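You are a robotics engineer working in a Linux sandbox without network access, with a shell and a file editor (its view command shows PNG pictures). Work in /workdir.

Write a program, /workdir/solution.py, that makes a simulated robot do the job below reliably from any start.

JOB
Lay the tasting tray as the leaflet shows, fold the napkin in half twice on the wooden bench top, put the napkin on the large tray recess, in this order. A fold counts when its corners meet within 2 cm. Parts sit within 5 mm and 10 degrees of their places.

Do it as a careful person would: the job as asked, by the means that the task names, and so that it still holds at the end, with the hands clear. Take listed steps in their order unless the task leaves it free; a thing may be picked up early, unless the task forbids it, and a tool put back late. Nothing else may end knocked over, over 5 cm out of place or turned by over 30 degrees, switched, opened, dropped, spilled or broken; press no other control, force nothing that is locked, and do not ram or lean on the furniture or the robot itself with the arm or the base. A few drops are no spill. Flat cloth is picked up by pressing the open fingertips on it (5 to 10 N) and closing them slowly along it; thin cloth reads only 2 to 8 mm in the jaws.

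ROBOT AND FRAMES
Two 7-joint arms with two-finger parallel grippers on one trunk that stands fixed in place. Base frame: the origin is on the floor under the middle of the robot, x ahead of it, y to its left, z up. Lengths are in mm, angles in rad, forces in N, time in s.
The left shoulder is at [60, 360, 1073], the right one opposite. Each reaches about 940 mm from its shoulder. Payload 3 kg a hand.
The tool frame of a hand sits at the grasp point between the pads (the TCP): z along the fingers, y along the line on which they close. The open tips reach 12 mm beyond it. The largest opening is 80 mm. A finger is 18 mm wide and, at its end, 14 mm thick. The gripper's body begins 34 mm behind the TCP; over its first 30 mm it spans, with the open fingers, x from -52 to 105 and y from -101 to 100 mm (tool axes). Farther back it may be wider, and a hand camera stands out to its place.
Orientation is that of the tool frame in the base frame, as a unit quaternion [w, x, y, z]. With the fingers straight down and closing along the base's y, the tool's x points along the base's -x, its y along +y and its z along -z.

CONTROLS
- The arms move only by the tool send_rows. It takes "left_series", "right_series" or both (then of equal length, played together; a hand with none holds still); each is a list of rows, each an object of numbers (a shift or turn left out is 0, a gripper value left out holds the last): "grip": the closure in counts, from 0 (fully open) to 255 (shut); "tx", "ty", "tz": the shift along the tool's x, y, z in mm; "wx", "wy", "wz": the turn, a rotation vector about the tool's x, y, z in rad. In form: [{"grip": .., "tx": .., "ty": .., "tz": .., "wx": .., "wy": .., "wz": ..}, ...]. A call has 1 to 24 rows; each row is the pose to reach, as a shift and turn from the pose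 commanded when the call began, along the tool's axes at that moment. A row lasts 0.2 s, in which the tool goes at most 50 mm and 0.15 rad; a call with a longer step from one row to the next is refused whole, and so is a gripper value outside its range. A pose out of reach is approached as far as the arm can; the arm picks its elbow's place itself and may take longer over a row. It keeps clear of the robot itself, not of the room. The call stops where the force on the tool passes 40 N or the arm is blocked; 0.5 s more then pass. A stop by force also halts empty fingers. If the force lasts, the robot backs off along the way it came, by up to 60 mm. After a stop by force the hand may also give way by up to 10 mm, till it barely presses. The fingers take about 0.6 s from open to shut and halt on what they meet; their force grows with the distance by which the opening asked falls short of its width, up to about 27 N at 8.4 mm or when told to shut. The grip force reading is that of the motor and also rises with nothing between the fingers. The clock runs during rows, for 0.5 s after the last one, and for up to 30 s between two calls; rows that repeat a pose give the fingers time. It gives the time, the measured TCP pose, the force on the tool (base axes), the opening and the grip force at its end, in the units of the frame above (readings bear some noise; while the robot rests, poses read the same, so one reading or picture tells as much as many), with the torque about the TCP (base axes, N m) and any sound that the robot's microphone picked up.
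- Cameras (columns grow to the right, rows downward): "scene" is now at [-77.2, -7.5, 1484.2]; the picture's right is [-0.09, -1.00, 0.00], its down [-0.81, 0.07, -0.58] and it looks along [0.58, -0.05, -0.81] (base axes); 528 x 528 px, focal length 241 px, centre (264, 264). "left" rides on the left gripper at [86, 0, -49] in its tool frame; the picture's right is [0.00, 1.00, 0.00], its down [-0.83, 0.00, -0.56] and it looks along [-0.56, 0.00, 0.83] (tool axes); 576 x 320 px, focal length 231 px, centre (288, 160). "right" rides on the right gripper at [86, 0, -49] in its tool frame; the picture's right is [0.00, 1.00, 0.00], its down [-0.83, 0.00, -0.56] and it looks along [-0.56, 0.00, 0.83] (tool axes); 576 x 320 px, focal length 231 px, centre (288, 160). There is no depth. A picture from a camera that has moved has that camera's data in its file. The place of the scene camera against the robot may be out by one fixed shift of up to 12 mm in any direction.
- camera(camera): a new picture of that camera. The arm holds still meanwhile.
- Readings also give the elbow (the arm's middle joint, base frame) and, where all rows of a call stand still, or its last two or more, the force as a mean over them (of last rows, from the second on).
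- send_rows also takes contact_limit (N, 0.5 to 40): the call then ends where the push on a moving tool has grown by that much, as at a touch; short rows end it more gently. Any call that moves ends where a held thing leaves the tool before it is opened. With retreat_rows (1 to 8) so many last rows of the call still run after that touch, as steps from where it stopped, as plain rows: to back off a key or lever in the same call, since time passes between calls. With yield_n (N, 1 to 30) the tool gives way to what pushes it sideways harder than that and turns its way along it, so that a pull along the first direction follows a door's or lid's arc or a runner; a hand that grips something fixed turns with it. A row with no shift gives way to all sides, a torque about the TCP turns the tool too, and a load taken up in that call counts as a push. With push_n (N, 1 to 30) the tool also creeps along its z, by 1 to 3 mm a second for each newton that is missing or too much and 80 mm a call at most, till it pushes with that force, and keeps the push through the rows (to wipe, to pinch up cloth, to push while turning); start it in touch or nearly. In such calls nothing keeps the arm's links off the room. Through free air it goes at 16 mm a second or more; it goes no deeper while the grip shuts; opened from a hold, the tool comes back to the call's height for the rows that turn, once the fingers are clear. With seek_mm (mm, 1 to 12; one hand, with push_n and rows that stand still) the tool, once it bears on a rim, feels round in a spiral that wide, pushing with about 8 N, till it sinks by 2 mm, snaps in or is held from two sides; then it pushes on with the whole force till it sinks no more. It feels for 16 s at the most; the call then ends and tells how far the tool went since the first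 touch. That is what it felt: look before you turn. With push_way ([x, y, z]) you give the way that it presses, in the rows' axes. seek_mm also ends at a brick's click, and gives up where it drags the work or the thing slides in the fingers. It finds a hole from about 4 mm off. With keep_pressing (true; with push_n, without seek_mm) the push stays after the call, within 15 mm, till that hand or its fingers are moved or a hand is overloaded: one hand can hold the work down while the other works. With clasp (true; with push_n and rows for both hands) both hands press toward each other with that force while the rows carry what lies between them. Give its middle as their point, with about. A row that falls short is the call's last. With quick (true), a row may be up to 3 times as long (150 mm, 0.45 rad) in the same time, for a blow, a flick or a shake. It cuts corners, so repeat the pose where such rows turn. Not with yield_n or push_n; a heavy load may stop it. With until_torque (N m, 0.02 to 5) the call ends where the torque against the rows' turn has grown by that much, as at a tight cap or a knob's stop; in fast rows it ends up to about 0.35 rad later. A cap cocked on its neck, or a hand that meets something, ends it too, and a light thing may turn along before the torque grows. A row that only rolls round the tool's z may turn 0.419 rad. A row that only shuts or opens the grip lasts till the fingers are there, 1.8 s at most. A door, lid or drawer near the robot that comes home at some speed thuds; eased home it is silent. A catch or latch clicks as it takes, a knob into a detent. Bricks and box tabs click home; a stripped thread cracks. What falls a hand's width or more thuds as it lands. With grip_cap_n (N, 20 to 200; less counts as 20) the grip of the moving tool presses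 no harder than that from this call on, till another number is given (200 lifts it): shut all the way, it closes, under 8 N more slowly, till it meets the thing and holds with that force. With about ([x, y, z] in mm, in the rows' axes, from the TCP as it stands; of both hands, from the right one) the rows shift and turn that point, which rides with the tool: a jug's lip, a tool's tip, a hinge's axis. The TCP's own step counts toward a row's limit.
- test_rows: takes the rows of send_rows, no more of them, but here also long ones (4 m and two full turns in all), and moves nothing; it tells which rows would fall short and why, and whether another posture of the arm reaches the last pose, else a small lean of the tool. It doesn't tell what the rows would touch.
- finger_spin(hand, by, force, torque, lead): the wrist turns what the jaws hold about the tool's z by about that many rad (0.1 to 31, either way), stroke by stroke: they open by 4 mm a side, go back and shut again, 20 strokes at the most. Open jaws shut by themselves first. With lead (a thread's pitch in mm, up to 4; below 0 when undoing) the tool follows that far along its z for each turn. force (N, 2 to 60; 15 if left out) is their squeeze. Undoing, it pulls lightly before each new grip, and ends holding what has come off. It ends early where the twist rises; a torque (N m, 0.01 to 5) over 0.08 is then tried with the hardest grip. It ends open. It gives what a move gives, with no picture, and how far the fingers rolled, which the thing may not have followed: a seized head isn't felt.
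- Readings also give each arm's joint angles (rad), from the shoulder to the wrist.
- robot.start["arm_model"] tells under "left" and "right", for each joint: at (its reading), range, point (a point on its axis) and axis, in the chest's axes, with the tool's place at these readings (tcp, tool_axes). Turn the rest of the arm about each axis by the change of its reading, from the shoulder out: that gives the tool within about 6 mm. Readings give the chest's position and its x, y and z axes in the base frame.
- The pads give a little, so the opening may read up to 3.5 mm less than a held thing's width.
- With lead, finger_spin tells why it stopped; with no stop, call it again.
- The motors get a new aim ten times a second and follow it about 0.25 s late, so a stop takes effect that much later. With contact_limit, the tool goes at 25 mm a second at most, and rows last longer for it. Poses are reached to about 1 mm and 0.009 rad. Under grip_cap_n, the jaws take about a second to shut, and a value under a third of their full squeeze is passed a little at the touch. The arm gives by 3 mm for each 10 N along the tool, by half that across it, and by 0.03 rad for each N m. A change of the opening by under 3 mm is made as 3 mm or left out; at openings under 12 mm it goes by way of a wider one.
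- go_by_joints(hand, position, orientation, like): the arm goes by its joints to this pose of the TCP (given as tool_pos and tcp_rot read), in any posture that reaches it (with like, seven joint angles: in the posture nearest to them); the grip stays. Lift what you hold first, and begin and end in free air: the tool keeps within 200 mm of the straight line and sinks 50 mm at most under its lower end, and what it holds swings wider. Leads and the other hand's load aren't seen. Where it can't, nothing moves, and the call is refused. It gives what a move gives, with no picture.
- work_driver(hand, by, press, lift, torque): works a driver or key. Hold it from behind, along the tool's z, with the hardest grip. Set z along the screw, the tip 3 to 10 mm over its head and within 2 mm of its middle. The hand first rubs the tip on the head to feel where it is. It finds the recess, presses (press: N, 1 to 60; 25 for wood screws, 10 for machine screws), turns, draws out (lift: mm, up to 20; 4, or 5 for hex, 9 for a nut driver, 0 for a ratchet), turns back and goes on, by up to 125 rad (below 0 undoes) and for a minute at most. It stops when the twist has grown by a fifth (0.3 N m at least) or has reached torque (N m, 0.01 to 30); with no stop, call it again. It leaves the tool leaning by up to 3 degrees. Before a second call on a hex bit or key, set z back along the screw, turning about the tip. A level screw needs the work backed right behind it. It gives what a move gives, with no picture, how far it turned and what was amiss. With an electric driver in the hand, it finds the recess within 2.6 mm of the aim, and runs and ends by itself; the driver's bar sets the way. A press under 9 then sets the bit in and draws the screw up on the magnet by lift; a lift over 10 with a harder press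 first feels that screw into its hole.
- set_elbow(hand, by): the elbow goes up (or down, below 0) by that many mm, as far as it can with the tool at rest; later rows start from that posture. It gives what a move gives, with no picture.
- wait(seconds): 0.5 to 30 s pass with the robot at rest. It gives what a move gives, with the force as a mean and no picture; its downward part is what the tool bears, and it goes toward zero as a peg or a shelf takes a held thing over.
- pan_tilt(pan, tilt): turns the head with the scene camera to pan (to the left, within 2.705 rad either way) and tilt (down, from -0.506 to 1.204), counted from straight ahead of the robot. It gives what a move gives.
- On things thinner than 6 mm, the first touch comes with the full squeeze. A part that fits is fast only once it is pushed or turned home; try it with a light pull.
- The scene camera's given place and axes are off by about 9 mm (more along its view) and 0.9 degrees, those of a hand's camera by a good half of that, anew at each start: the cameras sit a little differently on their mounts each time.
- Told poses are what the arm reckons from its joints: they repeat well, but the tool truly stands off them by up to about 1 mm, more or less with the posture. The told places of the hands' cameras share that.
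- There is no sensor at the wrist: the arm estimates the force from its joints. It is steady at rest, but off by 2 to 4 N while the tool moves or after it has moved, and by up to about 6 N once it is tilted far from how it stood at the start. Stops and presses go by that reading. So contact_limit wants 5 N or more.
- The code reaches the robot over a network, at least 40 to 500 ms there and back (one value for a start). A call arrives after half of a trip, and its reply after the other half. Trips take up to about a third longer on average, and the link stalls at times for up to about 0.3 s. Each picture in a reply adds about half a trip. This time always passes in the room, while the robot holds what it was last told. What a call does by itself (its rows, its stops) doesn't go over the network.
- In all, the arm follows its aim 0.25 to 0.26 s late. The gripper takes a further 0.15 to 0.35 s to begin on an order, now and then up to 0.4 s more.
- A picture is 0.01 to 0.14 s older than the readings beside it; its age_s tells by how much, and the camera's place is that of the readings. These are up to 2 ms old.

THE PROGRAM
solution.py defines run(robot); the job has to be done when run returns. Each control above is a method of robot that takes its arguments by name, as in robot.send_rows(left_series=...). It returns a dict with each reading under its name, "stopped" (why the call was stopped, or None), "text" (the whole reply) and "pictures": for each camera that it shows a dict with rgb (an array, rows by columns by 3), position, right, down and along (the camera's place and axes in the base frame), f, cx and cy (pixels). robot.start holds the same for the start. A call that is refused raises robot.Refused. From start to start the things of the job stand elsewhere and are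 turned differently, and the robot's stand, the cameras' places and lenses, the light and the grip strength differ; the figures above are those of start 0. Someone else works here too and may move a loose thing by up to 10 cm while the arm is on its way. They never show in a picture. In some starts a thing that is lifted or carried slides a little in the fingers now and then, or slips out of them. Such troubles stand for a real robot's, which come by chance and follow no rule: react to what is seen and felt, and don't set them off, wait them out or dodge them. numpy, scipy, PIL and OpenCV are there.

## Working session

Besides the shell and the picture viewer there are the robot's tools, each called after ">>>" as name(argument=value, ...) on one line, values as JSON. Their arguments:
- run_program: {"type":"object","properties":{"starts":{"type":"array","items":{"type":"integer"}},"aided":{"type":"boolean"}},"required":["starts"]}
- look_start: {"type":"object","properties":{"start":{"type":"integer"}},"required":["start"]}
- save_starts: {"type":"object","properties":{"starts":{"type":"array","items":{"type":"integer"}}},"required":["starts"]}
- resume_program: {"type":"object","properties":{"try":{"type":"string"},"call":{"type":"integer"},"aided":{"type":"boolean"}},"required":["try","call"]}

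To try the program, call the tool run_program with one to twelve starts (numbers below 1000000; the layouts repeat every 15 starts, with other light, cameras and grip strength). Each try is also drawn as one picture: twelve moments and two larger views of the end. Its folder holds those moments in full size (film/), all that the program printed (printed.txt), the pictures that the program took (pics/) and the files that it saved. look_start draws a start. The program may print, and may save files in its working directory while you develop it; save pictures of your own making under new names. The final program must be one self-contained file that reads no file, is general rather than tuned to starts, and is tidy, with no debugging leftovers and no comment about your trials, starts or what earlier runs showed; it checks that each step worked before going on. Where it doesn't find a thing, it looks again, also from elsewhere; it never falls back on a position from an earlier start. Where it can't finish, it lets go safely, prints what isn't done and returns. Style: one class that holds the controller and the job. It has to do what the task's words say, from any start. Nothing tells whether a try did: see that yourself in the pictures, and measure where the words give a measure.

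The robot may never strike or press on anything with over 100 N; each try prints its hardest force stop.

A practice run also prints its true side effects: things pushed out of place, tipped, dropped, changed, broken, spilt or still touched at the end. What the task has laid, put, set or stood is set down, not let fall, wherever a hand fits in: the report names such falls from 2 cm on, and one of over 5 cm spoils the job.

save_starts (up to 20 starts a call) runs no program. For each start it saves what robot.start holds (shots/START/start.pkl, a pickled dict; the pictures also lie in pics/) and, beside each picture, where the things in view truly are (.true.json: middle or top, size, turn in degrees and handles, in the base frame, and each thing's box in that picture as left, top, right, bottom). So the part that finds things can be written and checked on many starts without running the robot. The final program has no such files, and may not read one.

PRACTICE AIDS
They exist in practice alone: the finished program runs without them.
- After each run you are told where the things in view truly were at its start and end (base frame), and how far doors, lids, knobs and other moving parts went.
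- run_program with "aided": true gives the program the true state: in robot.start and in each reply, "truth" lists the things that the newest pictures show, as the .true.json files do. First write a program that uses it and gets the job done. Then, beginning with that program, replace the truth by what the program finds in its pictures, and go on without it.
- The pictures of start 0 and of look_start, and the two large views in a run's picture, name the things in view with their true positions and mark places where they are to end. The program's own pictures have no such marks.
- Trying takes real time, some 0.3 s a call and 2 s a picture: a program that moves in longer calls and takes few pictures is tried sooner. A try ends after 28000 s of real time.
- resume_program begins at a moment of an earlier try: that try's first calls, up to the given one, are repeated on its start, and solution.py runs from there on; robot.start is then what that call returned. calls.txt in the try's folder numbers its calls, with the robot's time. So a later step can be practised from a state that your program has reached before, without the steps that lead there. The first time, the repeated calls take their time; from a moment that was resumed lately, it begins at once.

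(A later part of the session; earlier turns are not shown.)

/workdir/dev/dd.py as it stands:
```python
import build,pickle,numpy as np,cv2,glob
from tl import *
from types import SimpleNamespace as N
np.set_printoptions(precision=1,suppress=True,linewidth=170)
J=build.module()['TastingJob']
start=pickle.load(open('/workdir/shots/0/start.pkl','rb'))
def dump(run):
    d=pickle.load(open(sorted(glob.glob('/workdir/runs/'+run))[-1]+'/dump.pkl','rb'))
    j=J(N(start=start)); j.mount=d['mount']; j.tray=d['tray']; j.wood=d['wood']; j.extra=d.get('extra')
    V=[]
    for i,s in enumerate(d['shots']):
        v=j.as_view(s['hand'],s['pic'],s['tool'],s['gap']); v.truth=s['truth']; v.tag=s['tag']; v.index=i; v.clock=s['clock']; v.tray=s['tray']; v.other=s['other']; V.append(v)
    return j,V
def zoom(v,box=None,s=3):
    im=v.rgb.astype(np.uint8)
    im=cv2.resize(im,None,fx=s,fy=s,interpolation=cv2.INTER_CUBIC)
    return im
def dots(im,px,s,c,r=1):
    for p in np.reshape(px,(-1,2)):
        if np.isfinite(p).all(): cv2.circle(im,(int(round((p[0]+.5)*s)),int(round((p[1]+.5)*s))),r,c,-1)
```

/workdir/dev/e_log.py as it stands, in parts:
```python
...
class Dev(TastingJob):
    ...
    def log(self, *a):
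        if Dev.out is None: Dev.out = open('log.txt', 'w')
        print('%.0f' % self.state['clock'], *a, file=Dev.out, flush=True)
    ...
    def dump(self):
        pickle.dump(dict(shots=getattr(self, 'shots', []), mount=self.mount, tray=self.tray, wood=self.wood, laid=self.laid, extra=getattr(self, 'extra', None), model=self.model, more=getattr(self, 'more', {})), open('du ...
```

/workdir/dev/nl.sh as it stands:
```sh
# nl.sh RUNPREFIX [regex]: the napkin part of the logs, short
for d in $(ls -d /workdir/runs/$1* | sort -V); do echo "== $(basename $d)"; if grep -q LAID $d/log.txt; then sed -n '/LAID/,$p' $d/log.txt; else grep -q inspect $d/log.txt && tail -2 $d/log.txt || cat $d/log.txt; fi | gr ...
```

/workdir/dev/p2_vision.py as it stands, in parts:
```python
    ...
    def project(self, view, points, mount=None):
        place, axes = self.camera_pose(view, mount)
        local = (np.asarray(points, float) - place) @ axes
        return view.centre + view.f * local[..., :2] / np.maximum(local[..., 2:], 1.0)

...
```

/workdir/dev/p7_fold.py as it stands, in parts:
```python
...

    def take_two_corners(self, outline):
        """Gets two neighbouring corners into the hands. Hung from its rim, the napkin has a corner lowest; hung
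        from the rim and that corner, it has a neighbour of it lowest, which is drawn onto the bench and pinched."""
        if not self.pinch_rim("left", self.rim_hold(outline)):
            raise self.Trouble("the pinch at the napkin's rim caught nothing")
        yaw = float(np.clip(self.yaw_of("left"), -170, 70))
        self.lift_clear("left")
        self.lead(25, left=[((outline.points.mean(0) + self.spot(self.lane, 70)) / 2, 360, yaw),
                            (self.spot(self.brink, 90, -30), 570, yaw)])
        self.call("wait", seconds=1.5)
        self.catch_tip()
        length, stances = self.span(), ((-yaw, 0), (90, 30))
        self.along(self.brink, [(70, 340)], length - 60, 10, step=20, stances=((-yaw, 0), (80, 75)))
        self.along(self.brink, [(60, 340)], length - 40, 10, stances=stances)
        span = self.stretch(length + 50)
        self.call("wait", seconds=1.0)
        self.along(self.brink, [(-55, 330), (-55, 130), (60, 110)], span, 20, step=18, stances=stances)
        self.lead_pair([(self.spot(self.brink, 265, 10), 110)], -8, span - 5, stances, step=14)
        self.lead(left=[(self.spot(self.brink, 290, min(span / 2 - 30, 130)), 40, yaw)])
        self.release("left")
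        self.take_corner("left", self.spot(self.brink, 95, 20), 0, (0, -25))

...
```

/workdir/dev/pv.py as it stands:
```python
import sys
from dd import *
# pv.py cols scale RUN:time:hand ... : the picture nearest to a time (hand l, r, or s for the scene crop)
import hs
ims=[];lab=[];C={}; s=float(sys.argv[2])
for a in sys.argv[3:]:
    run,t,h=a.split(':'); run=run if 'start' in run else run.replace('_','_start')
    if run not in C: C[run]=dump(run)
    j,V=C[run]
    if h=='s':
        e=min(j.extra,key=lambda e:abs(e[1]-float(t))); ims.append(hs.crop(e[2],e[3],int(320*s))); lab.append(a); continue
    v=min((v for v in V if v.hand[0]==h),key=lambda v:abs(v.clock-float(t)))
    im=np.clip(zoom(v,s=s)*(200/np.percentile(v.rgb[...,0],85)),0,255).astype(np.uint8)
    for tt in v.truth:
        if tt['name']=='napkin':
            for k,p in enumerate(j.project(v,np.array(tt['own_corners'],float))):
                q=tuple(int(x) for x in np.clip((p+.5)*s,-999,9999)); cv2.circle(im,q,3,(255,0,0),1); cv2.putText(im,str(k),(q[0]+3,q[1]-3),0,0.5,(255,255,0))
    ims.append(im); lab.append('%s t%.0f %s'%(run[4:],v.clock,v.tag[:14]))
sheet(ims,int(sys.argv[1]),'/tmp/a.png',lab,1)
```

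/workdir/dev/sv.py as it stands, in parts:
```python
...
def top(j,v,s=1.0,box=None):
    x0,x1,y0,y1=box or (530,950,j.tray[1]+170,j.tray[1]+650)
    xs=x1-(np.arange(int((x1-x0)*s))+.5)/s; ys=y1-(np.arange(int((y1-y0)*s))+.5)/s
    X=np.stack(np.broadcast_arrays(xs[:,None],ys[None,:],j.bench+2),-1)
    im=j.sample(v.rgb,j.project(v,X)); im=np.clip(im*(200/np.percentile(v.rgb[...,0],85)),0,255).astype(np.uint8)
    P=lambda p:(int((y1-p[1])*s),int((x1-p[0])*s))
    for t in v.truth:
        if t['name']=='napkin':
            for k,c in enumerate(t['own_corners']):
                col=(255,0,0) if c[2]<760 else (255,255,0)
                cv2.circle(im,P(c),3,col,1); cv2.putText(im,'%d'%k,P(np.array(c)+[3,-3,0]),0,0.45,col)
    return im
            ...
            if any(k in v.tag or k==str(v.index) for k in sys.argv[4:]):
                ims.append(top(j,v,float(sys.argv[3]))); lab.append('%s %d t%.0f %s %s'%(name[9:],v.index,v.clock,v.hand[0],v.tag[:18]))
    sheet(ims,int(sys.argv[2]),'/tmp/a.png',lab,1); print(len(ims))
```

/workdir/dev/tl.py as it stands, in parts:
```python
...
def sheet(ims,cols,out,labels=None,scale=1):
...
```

View /tmp/a.png

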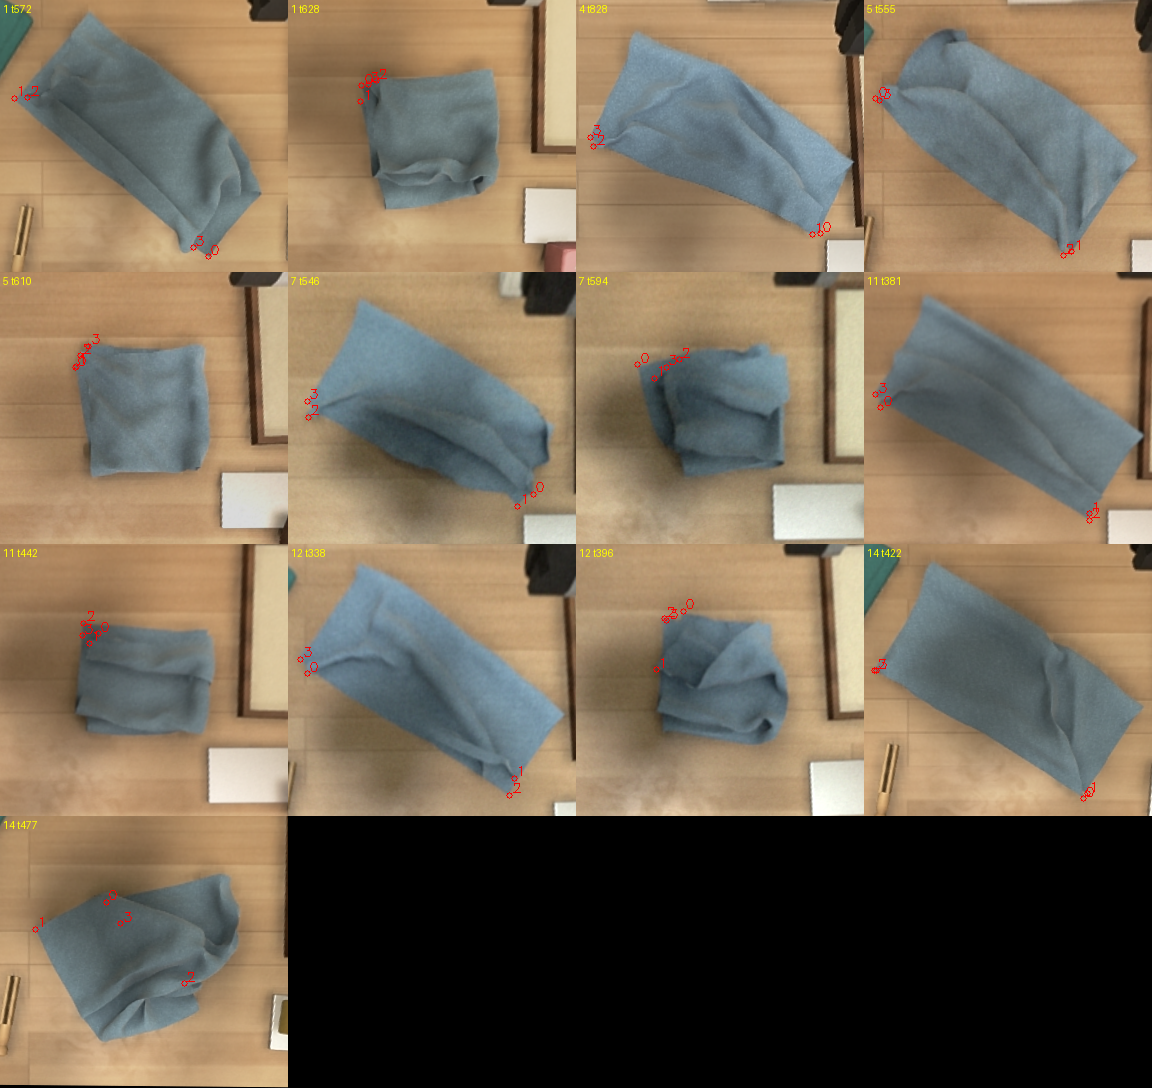

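```bash
cd /workdir/dev; for s in 0 1 4 5 7 11 12 14; do bash nl.sh "032_start$s" "STEP|NOTE|caught|pinch [lr]|MARK trailing" 110 2>/dev/null | awk -v s=$s 'BEGIN{p=0} /^== /{p=($2=="032_start" s)} p' | sed 's/MARK trailing.*\]\] \(\[[TF].*e\]\).*/trail \1/; s/pinch \([lr]\) \(True\|False\) \[[^]]*\]/p\1 \2/; s/STEP //; s/take_two_corners/\nT2C/; s/True/T/g; s/False/F/g; s/NOTE the //' | cut -d' ' -f2- | tr '\n' ';' | cut -c1-900; echo; done
```

```text
032_start0;;T2C;pl T y20 p0 gap 2.7 c2@50 c1@114;caught 1.7 y100 c0@24 c3@85;pl T y-18 p0 gap 2.0 c3@12 c1@21;trail [T,T];retake;pr T y9 p0 gap 2.0 c0@19 c1@53;trail [F,T];lower corners no longer lie flat;;T2C;pl T y-105 p0 gap 10.5 c3@69 c2@84;caught 1.7 y100 c1@34 c2@77;pl T y-7 p0 gap 2.0 c2@17 c0@68;trail [T,T];retake;NOTE a hand was stopped on its way to the napkin;;T2C;pl T y-216 p-0 gap 2.0 c0@61 c3@102;caught 2.4 y55 c2@23 c0@91;pl T y-11 p0 gap 2.0 c3@13 c0@47;trail [T,T];retake;NOTE a hand was stopped on its way to the napkin;;T2C;pl T y-95 p-0 gap 2.7 c0@49 c2@85;caught 1.7 y55 c0@17 c1@94;pl T y-19 p-0 gap 2.0 c3@17 c1@20;MARK trailing [[27.0,137.0],[25.0,-133.0]] [T,np.F_] [[64,-144,80],[22,-139,16],[19,151,14],[65,14;MARK trailing [[-1.0,153.0],[15.0,-142.0]] [T,np.F_] [[65,-143,79],[14,-147,15],[0,155,12],[66,143;MARK trailing [[3.0,154.0],[17.0,-141.0]] [T,np.F_] [[63,-14

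032_start1;;T2C;pl T y44 p0 gap 2.7 c2@43 c1@107;caught 1.9 y55 c0@33 c1@98;pl T y-24 p-0 gap 1.9 c3@11 c1@73;MARK trailing [[-5.0,125.0],[41.0,-165.0]] [np.F_,T] [[68,-156,73],[40,-167,8],[-8,130,22],[68,138,;MARK trailing [[-2.0,117.0],[42.0,-175.0]] [np.F_,T] [[68,-155,72],[42,-176,9],[-5,124,21],[68,139,;MARK trailing [[-3.0,117.0],[38.0,-174.0]] [np.F_,T] [[69,-156,72],[39,-176,9],[-6,125,21],[68,137,;napkin does not lie flat on the bench;;T2C;pl T y-92 p0 gap 7.3 c0@26 c2@41;caught 1.9 y70 c3@26 c2@88;pl T y-8 p0 gap 2.4 c2@11 c0@154;trail [T,T];retake;pr T y13 p14 gap 2.4 c3@13 c0@74;trail [T,T];second_fold;pl T y-36 p0 gap 3.0 c2@131 c3@138;carry_napkin;pr T y-96 p-30 gap 1.9 c2@158 c3@166;

032_start4;;T2C;pl T y21 p7 gap 2.0 c2@69 c1@112;caught 2.0 y70 c0@31 c3@91;pl T y-8 p0 gap 2.0 c3@12 c1@27;trail [F,T];trail [F,T];trail [F,T];napkin does not lie flat on the bench;;T2C;pl T y91 p-0 gap 2.6 c0@99 c1@114;caught 1.9 y100 c3@31 c1@129;pl T y-5 p1 gap 2.0 c0@17 c1@91;MARK trailing [[34.0,142.0],[100.0,-95.0]] [T,np.F_] [[65,129,81],[35,144,2],[104,-101,3],[62,-119,;trail [T,F];trail [T,F];napkin does not lie flat on the bench;;T2C;pl T y-119 p0 gap 2.0 c1@53 c3@62;caught 1.9 y70 c1@39 c2@82;pl T y-3 p-0 gap 2.2 c2@19 c0@153;trail [T,T];retake;pr T y12 p0 gap 1.9 c1@10 c0@65;trail [T,T];second_fold;pl T y-24 p0 gap 6.1 c1@131 c2@145;

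032_start5;;T2C;pl T y-143 p-22 gap 2.1 c2@46 c1@94;caught 2.1 y55 c0@19 c1@114;pl T y-4 p0 gap 2.0 c3@13 c1@41;trail [F,T];trail [F,T];trail [F,T];napkin does not lie flat on the bench;;T2C;pl T y-90 p0 gap 2.8 c2@50 c0@59;caught 1.8 y40 c2@15 c3@50;pl T y-16 p1 gap 2.0 c3@19 c1@25;trail [T,T];retake;pr T y13 p0 gap 2.2 c2@21 c1@35;trail [T,T];second_fold;pl T y-38 p0 gap 6.2 c3@149 c2@151;carry_napkin;pr T y-88 p-0 gap 1.8 c3@150 c2@156;

032_start7;;T2C;pl T y-81 p7 gap 3.2 c3@69 c1@83;caught 1.6 y100 c2@21 c1@44;pl T y-18 p0 gap 2.0 c2@21 c0@88;trail [T,F];trail [T,F];trail [T,T];retake;pr T y30 p0 gap 2.5 c1@19 c0@49;trail [T,T];second_fold;pl T y-23 p0 gap 2.7 c3@140 c2@140;;T2C;pl T y10 p0 gap 8.6 c3@122 c1@122;caught 2.2 y55 c0@62 c2@75;pl T y-16 p0 gap 2.5 c3@25 c0@38;MARK trailing [[91.0,-58.0],[100.0,64.0]] [np.F_,np.F_] [[120,119,2],[184,-64,1],[74,-100,1],[115,;MARK trailing [[86.0,-61.0],[105.0,66.0]] [np.F_,F] [[107,104,1],[187,-65,1],[74,-101,1],[115,117,;MARK trailing [[82.0,-69.0],[103.0,68.0]] [T,np.F_] [[109,103,1],[187,-65,1],[74,-100,1],[118,118,3;napkin does not lie flat on the bench;;T2C;pl T y-87 p0 gap 2.0 c0@30 c2@63;caught 1.8 y55 c0@36 c3@64;pl F y-48 p-0 gap 37.6 c2@66 c1@78;pl F y-49 p0 gap 38.0 c2@65 c1@78;pl F y-50 p-0 gap 29.7 c2@69 c1@78;pinch at a corner caught nothing;

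032_start11;;T2C;pl T y-167 p-31 gap 1.8 c3@31 c0@120;caught 1.8 y55 c1@31 c2@80;pl T y-19 p0 gap 2.2 c0@19 c2@48;trail [T,T];retake;pr T y18 p0 gap 2.2 c1@32 c2@66;trail [T,T];second_fold;pl T y-30 p1 gap 6.5 c0@136 c1@138;;T2C;pl T y-95 p-0 gap 2.2 c1@38 c3@69;caught 1.8 y70 c0@29 c3@39;pl T y8 p0 gap 2.2 c3@13 c1@202;trail [T,T];retake;NOTE a hand was stopped on its way to the napkin;;T2C;pl T y-38 p0 gap 1.8 c1@40 c0@69;caught 1.8 y100 c3@23 c2@70;pl T y9 p0 gap 2.2 c2@22 c0@156;trail [T,T];retake;pr T y6 p0 gap 2.2 c3@7 c0@36;MARK trailing [[23.0,174.0],[-12.0,-130.0]] [T,np.F_] [[-15,-131,1],[24,176,1],[61,152,68],[72,-141;lower corners no longer lie flat;

032_start12;;T2C;pl T y-172 p-30 gap 2.5 c3@64 c1@104;caught 1.9 y55 c1@21 c0@102;pl T y-3 p0 gap 2.1 c0@19 c2@89;trail [T,T];retake;pr T y5 p0 gap 1.7 c1@20 c2@66;trail [T,T];second_fold;pl T y-33 p0 gap 4.2 c1@127 c0@137;carry_napkin;pr T y-96 p-0 gap 3.4 c1@152 c0@153;

032_start14;;T2C;pl T y24 p0 gap 2.1 c2@61 c1@102;caught 2.1 y70 c0@38 c1@102;pl T y-7 p0 gap 2.1 c3@14 c1@16;trail [T,T];retake;pr F y38 p0 gap 34.5 c0@66 c1@85;pr T y36 p1 gap 2.4 c0@27 c1@44;trail [T,T];second_fold;pl T y-31 p1 gap 10.8 c3@141 c0@145;;T2C;pl T y-60 p0 gap 2.1 c1@63 c3@86;caught 1.8 y100 c3@34 c0@58;pl F y-28 p0 gap 31.8 c0@62 c2@66;pl T y-29 p1 gap 2.4 c0@19 c2@25;MARK trailing [[20.0,114.0],[93.0,-102.0]] [F,np.F_] [[61,134,72],[32,128,24],[99,-107,1],[49,-125;MARK trailing [[34.0,131.0],[90.0,-92.0]] [np.F_,np.F_] [[62,134,72],[30,135,20],[91,-93,1],[49,-1;MARK trailing [[34.0,127.0],[79.0,-77.0]] [np.F_,T] [[62,134,71],[29,131,20],[86,-87,1],[49,-126,86;napkin does not lie flat on the bench;;T2C;pl T y-104 p-0 gap 2.1 c0@49 c1@145;caught 2.1 y100 c2@28 c3@77;pl T y-22 p0 gap 9.6 c3@34 c1@80;MARK trailing [[61.0,163.0],[54.0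,-112.0]] [T,np.F_] [[59,168,10],[43,-114,
```

```bash
cd /workdir/dev; cat > /tmp/t.py <<'E'
import sys,glob
sys.path.insert(0,'/workdir/dev')
from sv import *
ims=[];lab=[]
for s in (0,1,4,5,7,11,12,14):
    j,V=dump('032_start%d'%s)
    v=[v for v in V if 'survey' in v.tag][0]
    ims.append(top(j,v,0.62)); lab.append('%d'%s)
sheet(ims,4,'/tmp/a.png',lab,1)
E
python3 /tmp/t.py
```

```text
(no output)
```

View /tmp/a.png

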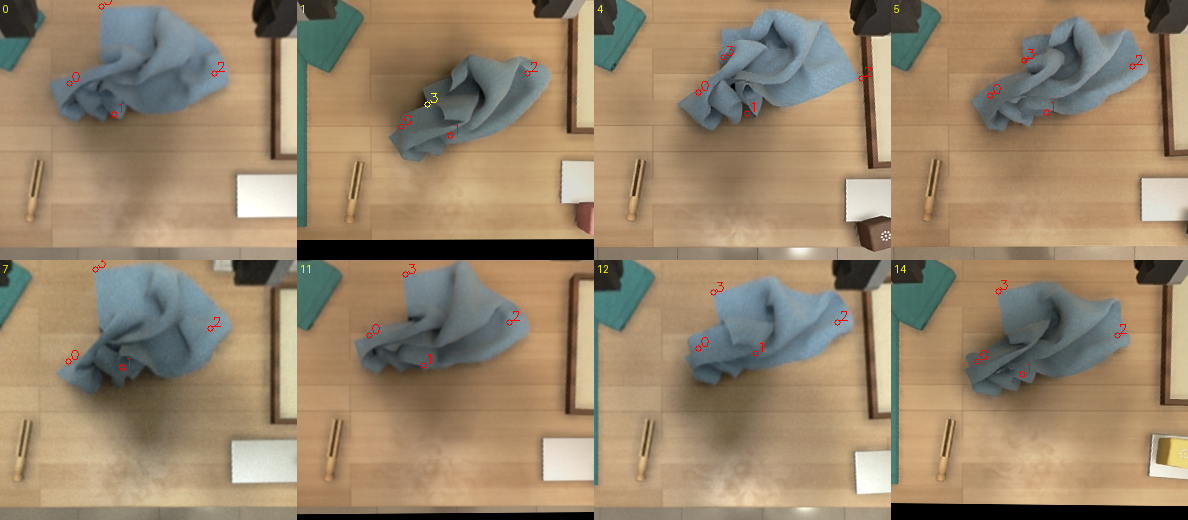

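```bash
cd /workdir/dev; cat > /tmp/t.py <<'E'
import sys,glob
sys.path.insert(0,'/workdir/dev')
from sv import *
ims=[];lab=[]
for s,k in ((1,0),(4,0),(5,0),(7,0),(0,1),(4,3),(12,0),(14,0)):
    j,V=dump('032_start%d'%s)
    W=[v for v in V if v.tag.startswith('trailing')]
    for v in W[2*k:2*k+2]:
        im=np.clip(zoom(v,s=0.66)*(200/np.percentile(v.rgb[...,0],85)),0,255).astype(np.uint8)
        for tt in v.truth:
            if tt['name']=='napkin':
                for kk,p in enumerate(j.project(v,np.array(tt['own_corners'],float))):
                    q=tuple(int(x) for x in np.clip((p+.5)*0.66,-999,9999)); cv2.circle(im,q,3,(255,0,0),1); cv2.putText(im,'%d'%(tt['own_corners'][kk][2]-740),(q[0]+3,q[1]-3),0,0.4,(255,255,0))
        ims.append(im); lab.append('%d t%.0f %s'%(s,v.clock,v.hand))
sheet(ims,4,'/tmp/a.png',lab,1)
E
python3 /tmp/t.py
```

```text
(no output)
```

View /tmp/a.png

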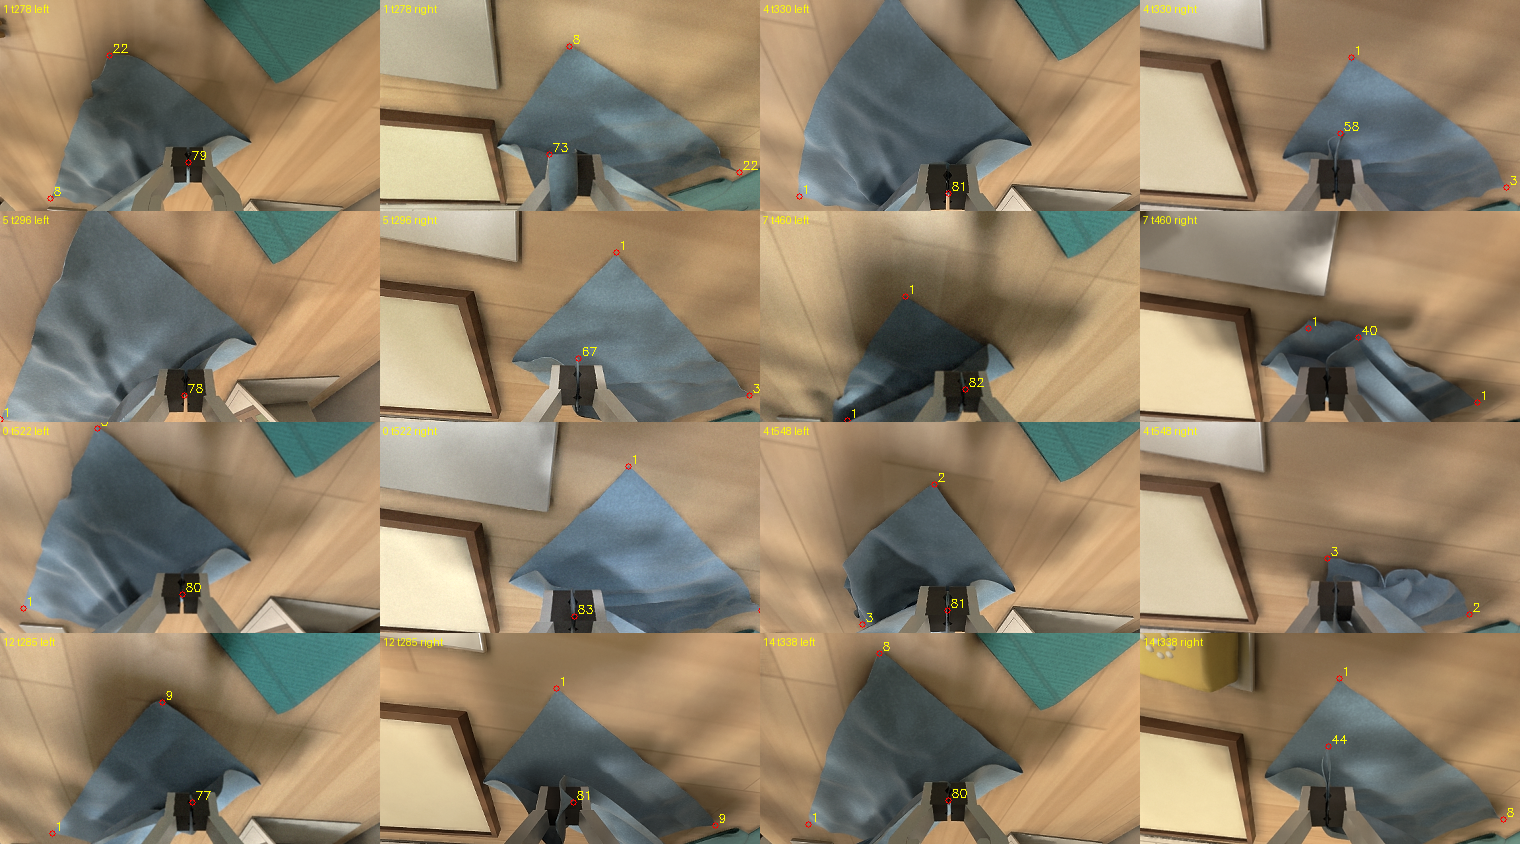

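```bash
cd /workdir/dev; ls ../runs/032_start3; cut -c1-170 ../runs/032_start3/log.txt | tail -22; cat > /tmp/t.py <<'E'
import sys,glob
sys.path.insert(0,'/workdir/dev')
from sv import *
j,V=dump('032_start3')
last=None
for v in V:
    t=[t for t in v.truth if 'tray' in t['name']]
    if t and (last is None or np.abs(np.array(t[0]['centre'])-last).max()>1): print(int(v.clock),v.tag[:30],t[0]['centre'],t[0]['yaw'],v.tool[0]); last=np.array(t[0]['centre'])
E
python3 /tmp/t.py; tail -30 ../runs/032_start3/calls.txt | cut -c1-150 | head -5
```

```text
calls.txt
dump.pkl
film
film.png
log.txt
pics
printed.txt
solution.py
316   card before release [ 66.  -94.7  40. ] 17 [  60.7 -101.    55.9]
329 seated card False [-5.6  2.7 -0.5] 0.31 err [-44.2   4.7  27.7] yaw 4 tilt 106/4
338 search card
364 Traceback (most recent call last):
  File "solution.py", line 1985, in run
    if j.to_tray(j.loose[slot].place)[1] > 225: j.lay(slot)
                                                ~~~~~^^^^^^
  File "solution.py", line 1290, in lay
    self.inspect(slot)
    ~~~~~~~~~~~~^^^^^^
  File "solution.py", line 1860, in inspect
    p = super().inspect(slot); self.log('inspect', slot, p.place, '%.2f' % p.support, self.truth_of(p)); return p
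  File "solution.py", line 907, in inspect
    self.search_for(slot)
    ~~~~~~~~~~~~~~~^^^^^^
  File "solution.py", line 1862, in search_for
    self.log('search', slot); super().search_for(slot)
                              ~~~~~~~~~~~~~~~~~~^^^^^^
  File "solution.py", line 864, in search_for
    raise self.Trouble(f"the {slot} is not in sight")
<run_path>.TastingJob.Trouble: the card is not in sight

4 calibrate [815.0, -215.0, 747.0] -92.0 [ 700.9 -220.3 1000.2]
194 carry/put_down/put_down/lay [830.0, -309.0, 747.0] -99.0 [ 869.9 -316.2  833.4]
204 323.1 s send_rows
205 326.3 s go_by_joints
206 326.5 s camera
207 329.2 s send_rows
208 329.4 s camera
```

```bash
cd /workdir/dev; grep -n "" ../runs/032_start3/log.txt | sed -n 1,22p | cut -c1-190; cat ../runs/032_start3/printed.txt | cut -c1-300 | tail -8; ls ../runs/032_start3/film; awk '$2>160 && $2<200' ../runs/032_start3/calls.txt | tr '\n' ';'
```

```text
1:29 search card
2:41 inspect lemon [654.2  51.1 762.4] 0.96 err [ 0.2  0.1 -0.6] yaw 1 tilt 0/2
3:63 pick lemon right True cost 0.0 [0.7 0.  6.2] pitch 0 lean 0 gap 39.2 17.9
4:63   route lemon 37 top 34  cpu 0.4
5:70   carried lemon 39.2 err [-0.8  1.5 -2.1] yaw -0 tilt 0/0
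6:85 seated lemon True [-0.3 -0.5  0.7] 0.96 err [-0.8  0.6 -0.3] yaw 0 tilt 0/1
7:98 inspect raspberry [740.8  73.7 757.4] 0.92 err [-0.2  0.7 -0.6] yaw 1 tilt 0/2
8:121 pick raspberry right True cost 1.0 [0.1 0.  5. ] pitch -8 lean 0 gap 39.2 19.0
9:121   route raspberry 52 top 34  cpu 0.4
10:129   carried raspberry 38.8 err [-0.6 -0.   6.7] yaw -0 tilt 0/0
11:137   STOP row 18 (right hand): F changed by as mu z [(778.7, [0.0, -1.0, 1.2])]
12:147   HOLD changed raspberry [0.1 0.  5. ] [-1.3  0.  14.7]
13:152 seated raspberry True [-2.4  0.   1.4] 0.90 err [ 0.1  1.2 -0.6] yaw -0 tilt 0/3
14:162 inspect card [617.8 234.6 777.9] 0.95 err [-0.   0.5  0.5] yaw 0 tilt 0/2
15:182 pick card right True cost 1.0 [ 0.   0.4 10.2] pitch -8 lean 17 gap 1.8 20.3
16:182   route card 69 top 19  cpu 0.6
17:194   carried card 1.8 err [-2.9 -4.7 10.4] yaw -2 tilt 18/17
18:200   STOP row 13 (right hand): F changed by as mu z [(816.2, [-1.2, -0.6, -0.7])]
19:205   STOP row 8 (right hand): F changed by as muc z [(816.2, [-1.3, -1.0, -1.1])]
20:209   card before release [ 66.1 -98.3  43. ] 18 [  58.5 -102.4   67.6]
21:216   HOLD changed card [ 0.   0.4 10.2] [-0.  -2.4 30.2]
22:225 seated card False [-1.5  0.1 -1. ] 0.20 err [   1.7 -111.    -6.6] yaw -7 tilt 6/15
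00_0s.png
01_20s.png
02_47s.png
03_68s.png
04_89s.png
05_118s.png
06_144s.png
07_180s.png
08_214s.png
09_256s.png
10_320s.png
11_364s.png
101 161.8 s send_rows;102 162.0 s camera;103 165.5 s go_by_joints;104 166.7 s send_rows;105 170.4 s go_by_joints;106 171.2 s send_rows;107 171.4 s camera;108 173.0 s send_rows;109 173.8 s send_rows;110 174.7 s send_rows;111 175.5 s send_rows;112 179.7 s send_rows;113 181.4 s send_rows;114 182.5 s wait;115 185.8 s send_rows;116 188.9 s send_rows;117 192.0 s send_rows;118 194.0 s send_rows;119 194.1 s camera;120 194.3 s camera;121 195.2 s send_rows;122 196.1 s send_rows;123 196.9 s send_rows;
```

```bash
cd /workdir/runs; python3 - <<'E'
import re,glob
import numpy as np
n={};S=[]
for d in sorted(glob.glob('0[0-3]*_start*')):
    try: L=open(d+'/log.txt').read().split('\n')
    except: continue
    for l in L:
        m=re.search(r'carried (\w+(?: fork)?) ([\d.]+) err \[([^\]]*)\]',l)
        if m:
            k='fork' if 'fork' in m[1] else 'card' if m[1]=='card' else 'cake'; n[k]=n.get(k,0)+1
            e=np.array(m[3].split(),float)
            if np.linalg.norm(e)>5.5: S.append((k,d[:3]+d[9:],m[2],e.round().astype(int).tolist()))
        if 'TROUBLE' in l: print(d,l[:90])
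print(n)
for k in n: print(k,[s[1:] for s in S if s[0]==k])
E
```

```text
009_start1 264 TROUBLE the way of the lemon was blocked
009_start4 83 TROUBLE the way of the lemon was blocked
010_start4 482 TROUBLE the way of the fork was blocked
018_start1 523 TROUBLE the way of the fork was blocked
018_start3 347 TROUBLE the way of the fork was blocked
018_start7 357 TROUBLE the way of the card was blocked
018_start7 447 TROUBLE the way of the fork was blocked
019_start0 252 TROUBLE there is no way to carry the raspberry
019_start0 307 TROUBLE there is no way to carry the raspberry
019_start0 363 TROUBLE there is no way to carry the raspberry
019_start0 420 TROUBLE there is no way to carry the raspberry
019_start0 469 TROUBLE there is no way to carry the raspberry
019_start0 518 TROUBLE there is no way to carry the raspberry
019_start0 565 TROUBLE there is no way to carry the raspberry
020_start0 269 TROUBLE the raspberry did not get to its place in the fingers
020_start8 295 TROUBLE the raspberry did not get to its place in the fingers
026_start0 249 TROUBLE the raspberry did not get to its place in the fingers
026_start0 413 TROUBLE the fork did not get to its place in the fingers
026_start12 356 TROUBLE the card did not get to its place in the fingers
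026_start5 363 TROUBLE the card did not get to its place in the fingers
026_start7 357 TROUBLE the fork did not get to its place in the fingers
027_start14 80 TROUBLE the raspberry did not get to its place in the fingers
027_start7 133 TROUBLE the chocolate did not get to its place in the fingers
027_start7 216 TROUBLE the card did not get to its place in the fingers
032_start0 78 TROUBLE the raspberry did not get to its place in the fingers
032_start14 72 TROUBLE the raspberry did not get to its place in the fingers
032_start3 267 TROUBLE the card did not get to its place in the fingers
032_start7 243 TROUBLE the card did not get to its place in the fingers
032_start8 149 TROUBLE the raspberry did not get to its place in the fingers
{'cake': 175, 'card': 46, 'fork': 45}
cake [('0080', '39.1', [-1, 0, 10]), ('0080', '1.4', [-9, -14, 24]), ('0081', '1.6', [0, 0, -7]), ('0081', '1.6', [0, 0, -7]), ('0081', '1.6', [-4, 8, -9]), ('0081', '1.6', [-1, 0, -7]), ('0082', '39.4', [-1, -1, 23]), ('0087', '38.9', [0, 0, 6]), ('0190', '38.8', [-1, 0, 12]), ('0204', '39.1', [0, 0, 6]), ('0260', '38.8', [-1, 0, 20]), ('0260', '39.1', [0, 0, 7]), ('0262', '39.9', [-1, -1, 7]), ('0274', '39.1', [0, 0, 16]), ('0277', '41.4', [0, 0, 6]), ('0323', '38.8', [-1, 0, 7])]
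card [('0323', '1.8', [-3, -5, 10]), ('0323', '1.8', [2, -6, -9])]
fork [('0260', '0.0', [17, -1, 26]), ('0267', '0.0', [2, -2, 22])]
```

```bash
cd /workdir/runs; for d in 020_start0 020_start8 026_start0 026_start12 026_start5 026_start7 027_start14 027_start7 032_start0 032_start14 032_start7 032_start8; do echo "== $d"; grep -B4 "TROUBLE" $d/log.txt | grep -E "SHORT|STOP|carried|pick " | sed 's/array//g; s/  */ /g; s/cost.*pitch/pitch/' | cut -c1-150; done
```

```text
== 020_start0
262 pick raspberry left True pitch -16 lean 0 gap 39.1 16.1
269 SHORT {'left': (([712.2, 62.8, 794.1]), ([717.2, 10.5, 797.5]), ([-0.2, 1.5, 1.4, 1.2, -1.6, 1.6, -3.6]))}
269 carried raspberry 39.1 err [ 0.3 -0.6 -1. ] yaw 0 tilt 0/0
== 020_start8
289 pick raspberry left True pitch 24 lean 0 gap 38.9 20.1
295 SHORT {'left': (([716.9, -1.3, 797.2]), ([ 733.6, -138.9, 798.8]), ([ 1.2, 1.2, -1. , 1.5, 1.6, 0.8, 2.1]))}
295 carried raspberry 38.9 err [-0.7 0.4 -0.5] yaw 0 tilt 0/0
== 026_start0
243 pick raspberry left True pitch -16 lean 0 gap 39.1 15.9
249 SHORT {'left': (([712.3, 62.8, 795.1]), ([717.1, 10.4, 797.5]), ([-0.2, 1.5, 1.4, 1.2, -1.6, 1.6, -3.6]))}
249 carried raspberry 39.1 err [ 0.3 -0.5 6.9] yaw 0 tilt 1/0
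411 pick inner fork right True pitch 0 lean 0 gap 11.6 17.1
413 STOP row 5 (right hand): the held thing left the tool; the comma z [(782.1, [-1.7, 0.6, 0.3])]
413 carried inner fork 0.0 err [17.3 -1.4 26.4] yaw -10 tilt 0/0
== 026_start12
354 pick card right True pitch 0 lean 17 gap 1.7 18.1
356 SHORT {'right': (([ 877.7, -318.3, 820.5]), ([ 873.7, -317.2, 845.5]), ([ 0. , 1.4, 0. , 0.5, -0. , 1.2, -1.6]))}
356 carried card 1.7 err [-0.5 -0.6 -0.1] yaw -0 tilt 5/4
== 026_start5
360 pick card right True pitch 0 lean 17 gap 1.7 23.9
363 SHORT {'right': (([ 879.9, -384.6, 821.2]), ([ 875.2, -384.9, 847.1]), ([-0.1, 1.4, 0.3, 0.5, -0.3, 1.2, -1.6]))}
363 carried card 1.5 err [ 1. -1.6 0.8] yaw 0 tilt 4/4
== 026_start7
355 pick inner fork right True pitch 0 lean 0 gap 11.3 18.7
357 STOP row 5 (right hand): the held thing left the tool; the comma z [(776.7, [3.0, -1.0, -0.5])]
357 carried inner fork 0.0 err [ 1.5 -1.9 22.1] yaw -7 tilt 0/0
== 027_start14
71 pick raspberry left True pitch 24 lean 0 gap 39.3 17.3
80 SHORT {'left': (([728.3, -49.4, 802.2]), ([ 753.1, -153. , 803. ]), ([ 1.2, 1.3, -0.9, 1.4, 1.5, 0.8, 2.1]))}
80 carried raspberry 39.3 err [-0.4 1.3 -1.2] yaw 1 tilt 5/0
== 027_start7
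129 pick chocolate right True pitch -24 lean 0 gap 39.4 18.8
133 carried chocolate 41.4 err [0.4 0.2 5.5] yaw -0 tilt 1/0
214 pick card right True pitch 0 lean 17 gap 1.6 21.1
216 SHORT {'right': (([683.1, 191.3, 802.2]), ([729.1, 69.4, 810.2]), ([ 0.7, 1.4, 0. , 0.4, -0.1, 1.1, -0.9]))}
216 carried card 1.6 err [0.8 0.1 0.4] yaw -1 tilt 10/10
== 032_start0
70 pick raspberry left True pitch -16 lean 0 gap 39.1 16.6
78 SHORT {'left': (([758.1, 166.8, 792. ]), ([750.6, 116.9, 791.3]), ([-0.3, 1.5, 1.3, 1.1, -1.5, 1.6, -3.6]))}
78 carried raspberry 39.1 err [ 0.1 -0.3 0.3] yaw -0 tilt 0/0
== 032_start14
66 pick raspberry left True pitch 24 lean 0 gap 39.9 17.4
72 SHORT {'left': (([716.9, 0.5, 801.4]), ([ 753.2, -153.3, 802.1]), ([ 1.2, 1.2, -0.9, 1.5, 1.5, 0.7, 2.1]))}
72 carried raspberry 39.9 err [-0.1 1.5 -0.8] yaw -0 tilt 0/0
== 032_start7
241 pick card right True pitch 0 lean 17 gap 1.6 20.8
243 SHORT {'right': (([682.8, 189.1, 802. ]), ([728.9, 68.7, 810.1]), ([ 0.7, 1.4, -0. , 0.5, -0.1, 1.1, -0.9]))}
243 carried card 1.6 err [0.2 0.3 1.4] yaw 0 tilt 9/9
== 032_start8
142 pick raspberry left True pitch 24 lean 0 gap 39.2 17.9
149 SHORT {'left': (([717.3, -2.3, 798. ]), ([ 734.9, -139.4, 798.6]), ([ 1.2, 1.2, -1. , 1.5, 1.5, 0.8, 2.1]))}
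149 carried raspberry 39.2 err [-0.2 0.2 -0.5] yaw -0 tilt 0/0
```

```bash
cd /workdir/runs; for d in 032_start*; do sed -n '/LAID/,$p' $d/log.txt | grep -B1 -E "SHORT|STOP" | grep -v "^--" | sed 's/array//g; s/  */ /g' | cut -c1-165 | sed "s/^/${d:9} /"; done | grep -v "MARK\|hung" | head -50
```

```text
0 671 STEP retake
0 682 SHORT {'right': (([610.5, 179.1, 862. ]), ([601.7, 176.6, 885.1]), ([ 1.1, 1.1, -0.5, 1. , 0.5, 1.2, 0.5]))}
0 683 corner [612. 177.] -4 open 124 blunt 1 True False c1@17
0 686 SHORT {'right': (([618.1, 176.1, 846.7]), ([630.4, 175.6, 802. ]), ([ 1.1, 1.1, -0.5, 1.1, 0.5, 1.1, 0.6]))}
0 686 NOTE a hand was stopped on its way to the napkin
0 689 SHORT {'right': (([618.1, 176.2, 847. ]), ([618.1, 176.2, 897. ]), ([ 1.1, 1.1, -0.5, 1.1, 0.5, 1.1, 0.6]))}
0 689 SHORT {'right': (([618.1, 176.2, 847. ]), ([618.1, 176.2, 872.3]), ([ 1.1, 1.1, -0.5, 1.1, 0.5, 1.1, 0.6]))}
0 690 SHORT {'right': (([618.1, 176.2, 847. ]), ([ 430., -450., 1030.]), ([ 1.1, 1.1, -0.5, 1.1, 0.5, 1.1, 0.6]))}
0 699 SHORT {'left': (([ 567. , 168.8, 1150.2]), ([840.3, 169.5, 780. ]), ([ 0.8, -0.1, -0.4, 1.9, -0. , 1.3, -1. ]))}
0 861 corner [593. 169.] 20 open 28 blunt inf True False c2@11
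0 865 SHORT {'right': (([621.3, 154.3, 885.7]), ([610.1, 175. , 802. ]), ([ 0.9, 1.1, -0.4, 0.8, 0.5, 1.5, 0.6]))}
0 865 NOTE a hand was stopped on its way to the napkin
0 867 SHORT {'right': (([621.2, 154.8, 889.9]), ([621.4, 154.6, 934.9]), ([ 0.9, 1.1, -0.4, 0.8, 0.5, 1.5, 0.6]))}
1 556 SHORT {'left': (([830.1, 393.8, 810.5]), ([824.3, 375.1, 806.2]), ([-0.1, 1.1, 0.2, 1.1, -0.2, 1. , -1.4])), 'right': (([651.9, 165.4, 806. ]), ([656.2, 174.4, 8
11 366 SHORT {'left': (([812.8, 342.7, 808.8]), ([809.9, 332.8, 809.1]), ([-0.1, 1. , 0.2, 1.2, -0.2, 0.9, -1.3])), 'right': (([668.8, 83.7, 806.8]), ([671.5, 89.3, 814
11 568 STEP retake
11 580 SHORT {'right': (([617.2, 182.1, 867.3]), ([610.5, 179.2, 885.2]), ([ 1. , 1.1, -0.5, 0.9, 0.5, 1.2, 0.6]))}
11 582 corner [628. 192.] -7 open 119 blunt 1 True False c0@26
11 586 SHORT {'right': (([631. , 188.3, 847.6]), ([645.1, 189.6, 803.2]), ([ 1.1, 1.1, -0.6, 1. , 0.5, 1. , 0.7]))}
11 586 NOTE a hand was stopped on its way to the napkin
11 588 SHORT {'right': (([631.2, 188. , 847.5]), ([631.2, 188. , 897.5]), ([ 1.1, 1.1, -0.6, 1. , 0.5, 1. , 0.7]))}
11 589 SHORT {'right': (([631.2, 188. , 847.5]), ([631.2, 188. , 873.2]), ([ 1.1, 1.1, -0.6, 1. , 0.5, 1. , 0.7]))}
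12 285 STEP retake
12 295 SHORT {'right': (([652. , 116.9, 862.2]), ([656.2, 112.4, 887.5]), ([ 0.9, 1.1, -0.5, 1. , 0.5, 1.3, 0.4]))}
12 324 SHORT {'left': (([820.2, 316.3, 809.6]), ([816.7, 301.3, 808.2]), ([-0. , 1. , 0.2, 1.2, -0.2, 1. , -1.2])), 'right': (([674.5, 63.3, 806.8]), ([677.6, 73. , 813
14 355 corner [619. 128.] 37 open 47 blunt 2 True False c0@6
14 367 STOP row 5 (right hand): F passed its limit z [(752.5, [2.2, -1.0, -1.0])]
14 370 pinch r False [633. 139. 802.] y38 p0 gap 34.5 c0@66 c1@85
14 374 SHORT {'right': (([633.2, 142.8, 870.1]), ([634. , 143.4, 888.3]), ([ 0.9, 1.1, -0.4, 0.9, 0.5, 1.4, 0.3]))}
14 375 SHORT {'right': (([629. , 142.2, 872.4]), ([608.5, 145.6, 885.3]), ([ 0.9, 1.1, -0.4, 1. , 0.5, 1.3, 0.4]))}
14 407 SHORT {'left': (([789.3, 345.3, 810.9]), ([787.5, 334.5, 810.3]), ([-0.1, 0.9, 0.2, 1.4, -0.2, 0.9, -1.3])), 'right': (([649.7, 99. , 808.4]), ([650.4, 105.7, 81
14 557 corner [700. 162.] -29 open 73 blunt 5 True True c0@3
14 569 STOP row 5 (left hand): F passed its limit a z [(752.3, [-0.8, -0.1, -0.9])]
14 853 NOTE the napkin does not lie flat on the bench
14 857 SHORT {'right': (([ 668.1, 127.1, 1063.4]), ([ 669.1, 128.3, 1079.9]), ([ 0.8, 1.1, -0.5, 0.5, 0.4, 1.7, 0.4]))}
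5 541 SHORT {'left': (([843. , 260.6, 810.2]), ([837.7, 247.4, 808.6]), ([ 0. , 1.2, 0.2, 0.9, -0.2, 1.1, -1.2])), 'right': (([665.4, 34.8, 807.5]), ([669. , 42.3, 813
7 880 corner [655. 255.] -49 open 65 blunt 1 True False c2@18
7 892 STOP row 4 (left hand): F passed its limit a z [(751.1, [-1.8, -0.2, 5.7])]
7 899 corner [652. 260.] -49 open 47 blunt 4 True False c2@12
7 911 STOP row 4 (left hand): F passed its limit a z [(751.0, [1.3, -0.8, 0.8])]
7 918 corner [654. 260.] -50 open 48 blunt 3 True False c2@13
7 931 STOP row 6 (left hand): F passed its limit a z [(751.1, [-0.7, -0.3, 0.2])]
```

```bash
cd /workdir/runs; grep -B3 -A3 -E "^(556|324) +SHORT" 032_start1/log.txt 032_start12/log.txt | sed 's/array//g; s/  */ /g; s/032_start//; s/.log.txt//' | cut -c1-260; awk '$2>312 && $2<330' 032_start12/calls.txt | tr '\n' ';'
```

```text
1-545 corner [825. 401.] -87 open 91 blunt 1 True True c1@2
1-545 corner [636. 167.] 5 open 96 blunt 0 True True c0@8
1-545 MARK trailing [[23.0, 170.0], [3.0, -131.0]] [True, True] [[2, -138, 8], [23, 172, 1], [73, 136, 85], [66, -143, 69]]
1:556 SHORT {'left': (([830.1, 393.8, 810.5]), ([824.3, 375.1, 806.2]), ([-0.1, 1.1, 0.2, 1.1, -0.2, 1. , -1.4])), 'right': (([651.9, 165.4, 806. ]), ([656.2, 174.4, 813.4]), ([ 1. , 1.1, -0.4, 1.1, 0.5, 0.9, 0.3]))}
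1-556 MARK released [[35.0, 156.0], [15.0, -116.0]] [[-1, -138, 9], [21, 172, 1], [30, 160, 19], [-3, -116, 1]]
1-572 MARK folded 300.0 True 314x154 fill 0.87 ([((1, 2), 21), ((0, 3), 23)], [[-2.0, -140.0], [21.0, 173.0], [31.0, 160.0], [-4.0, -118.0]], [8.0, 2.0, 14.0, 1.0])
1-572 STEP second_fold
--
12-316 corner [815. 328.] -76 open 96 blunt 3 True True c3@4
12-316 corner [658. 64.] 15 open 89 blunt 0 True True c2@2
12-316 MARK trailing [[20.0, 140.0], [43.0, -165.0]] [True, True] [[63, 146, 77], [61, -153, 75], [43, -167, 1], [23, 143, 9]]
12:324 SHORT {'left': (([820.2, 316.3, 809.6]), ([816.7, 301.3, 808.2]), ([-0. , 1. , 0.2, 1.2, -0.2, 1. , -1.2])), 'right': (([674.5, 63.3, 806.8]), ([677.6, 73. , 813.2]), ([ 0.9, 1. , -0.5, 1.2, 0.5, 1. , 0.2]))}
12-324 MARK released [[34.0, 125.0], [55.0, -150.0]] [[16, 126, 19], [56, -162, 13], [36, -169, 1], [26, 141, 10]]
12-338 MARK folded 300.0 True 312x153 fill 0.88 ([((0, 3), 20), ((1, 2), 24)], [[15.0, 125.0], [56.0, -162.0], [36.0, -169.0], [25.0, 142.0]], [6.0, 12.0, 1.0, 7.0])
12-338 STEP second_fold
173 312.5 s send_rows;174 316.0 s send_rows;175 316.0 s camera;176 316.2 s camera;177 318.8 s send_rows;178 322.7 s send_rows;179 324.5 s send_rows;180 324.6 s camera;181 328.8 s send_rows;182 329.9 s send_rows;
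```

```bash
cd /workdir/runs; for d in 032_start*; do grep -h "stretch" $d/log.txt | grep -v "File\|self\." | cut -d' ' -f3- | tr '\n' ';'; echo; done; cd ../dev; python3 pv.py 3 0.8 032_12:316:l 032_12:316:r 032_12:324:s 032_12:338:l 032_1:556:s 032_1:545:r
```

```text
294 -> 366 of 384;222 -> 274 of 310;288 -> 368 of 378;224 -> 233 of 310;171 -> 226 of 262;223 -> 252 of 310;210 -> 290 of 301;221 -> 264 of 310;
260 -> 340 of 350;220 -> 261 of 310;214 -> 276 of 304;222 -> 257 of 310;
317 -> 397 of 408;223 -> 250 of 310;264 -> 344 of 354;222 -> 246 of 310;269 -> 349 of 359;222 -> 258 of 310;
270 -> 350 of 361;222 -> 251 of 310;
268 -> 346 of 357;220 -> 249 of 310;293 -> 371 of 382;222 -> 242 of 310;253 -> 331 of 343;223 -> 221 of 310;

291 -> 370 of 381;222 -> 239 of 310;214 -> 276 of 304;221 -> 239 of 310;279 -> 358 of 368;221 -> 269 of 310;
270 -> 348 of 359;223 -> 252 of 310;197 -> 278 of 287;221 -> 263 of 310;
233 -> 312 of 322;221 -> 293 of 310;123 -> 169 of 209;223 -> 229 of 310;187 -> 240 of 276;
```

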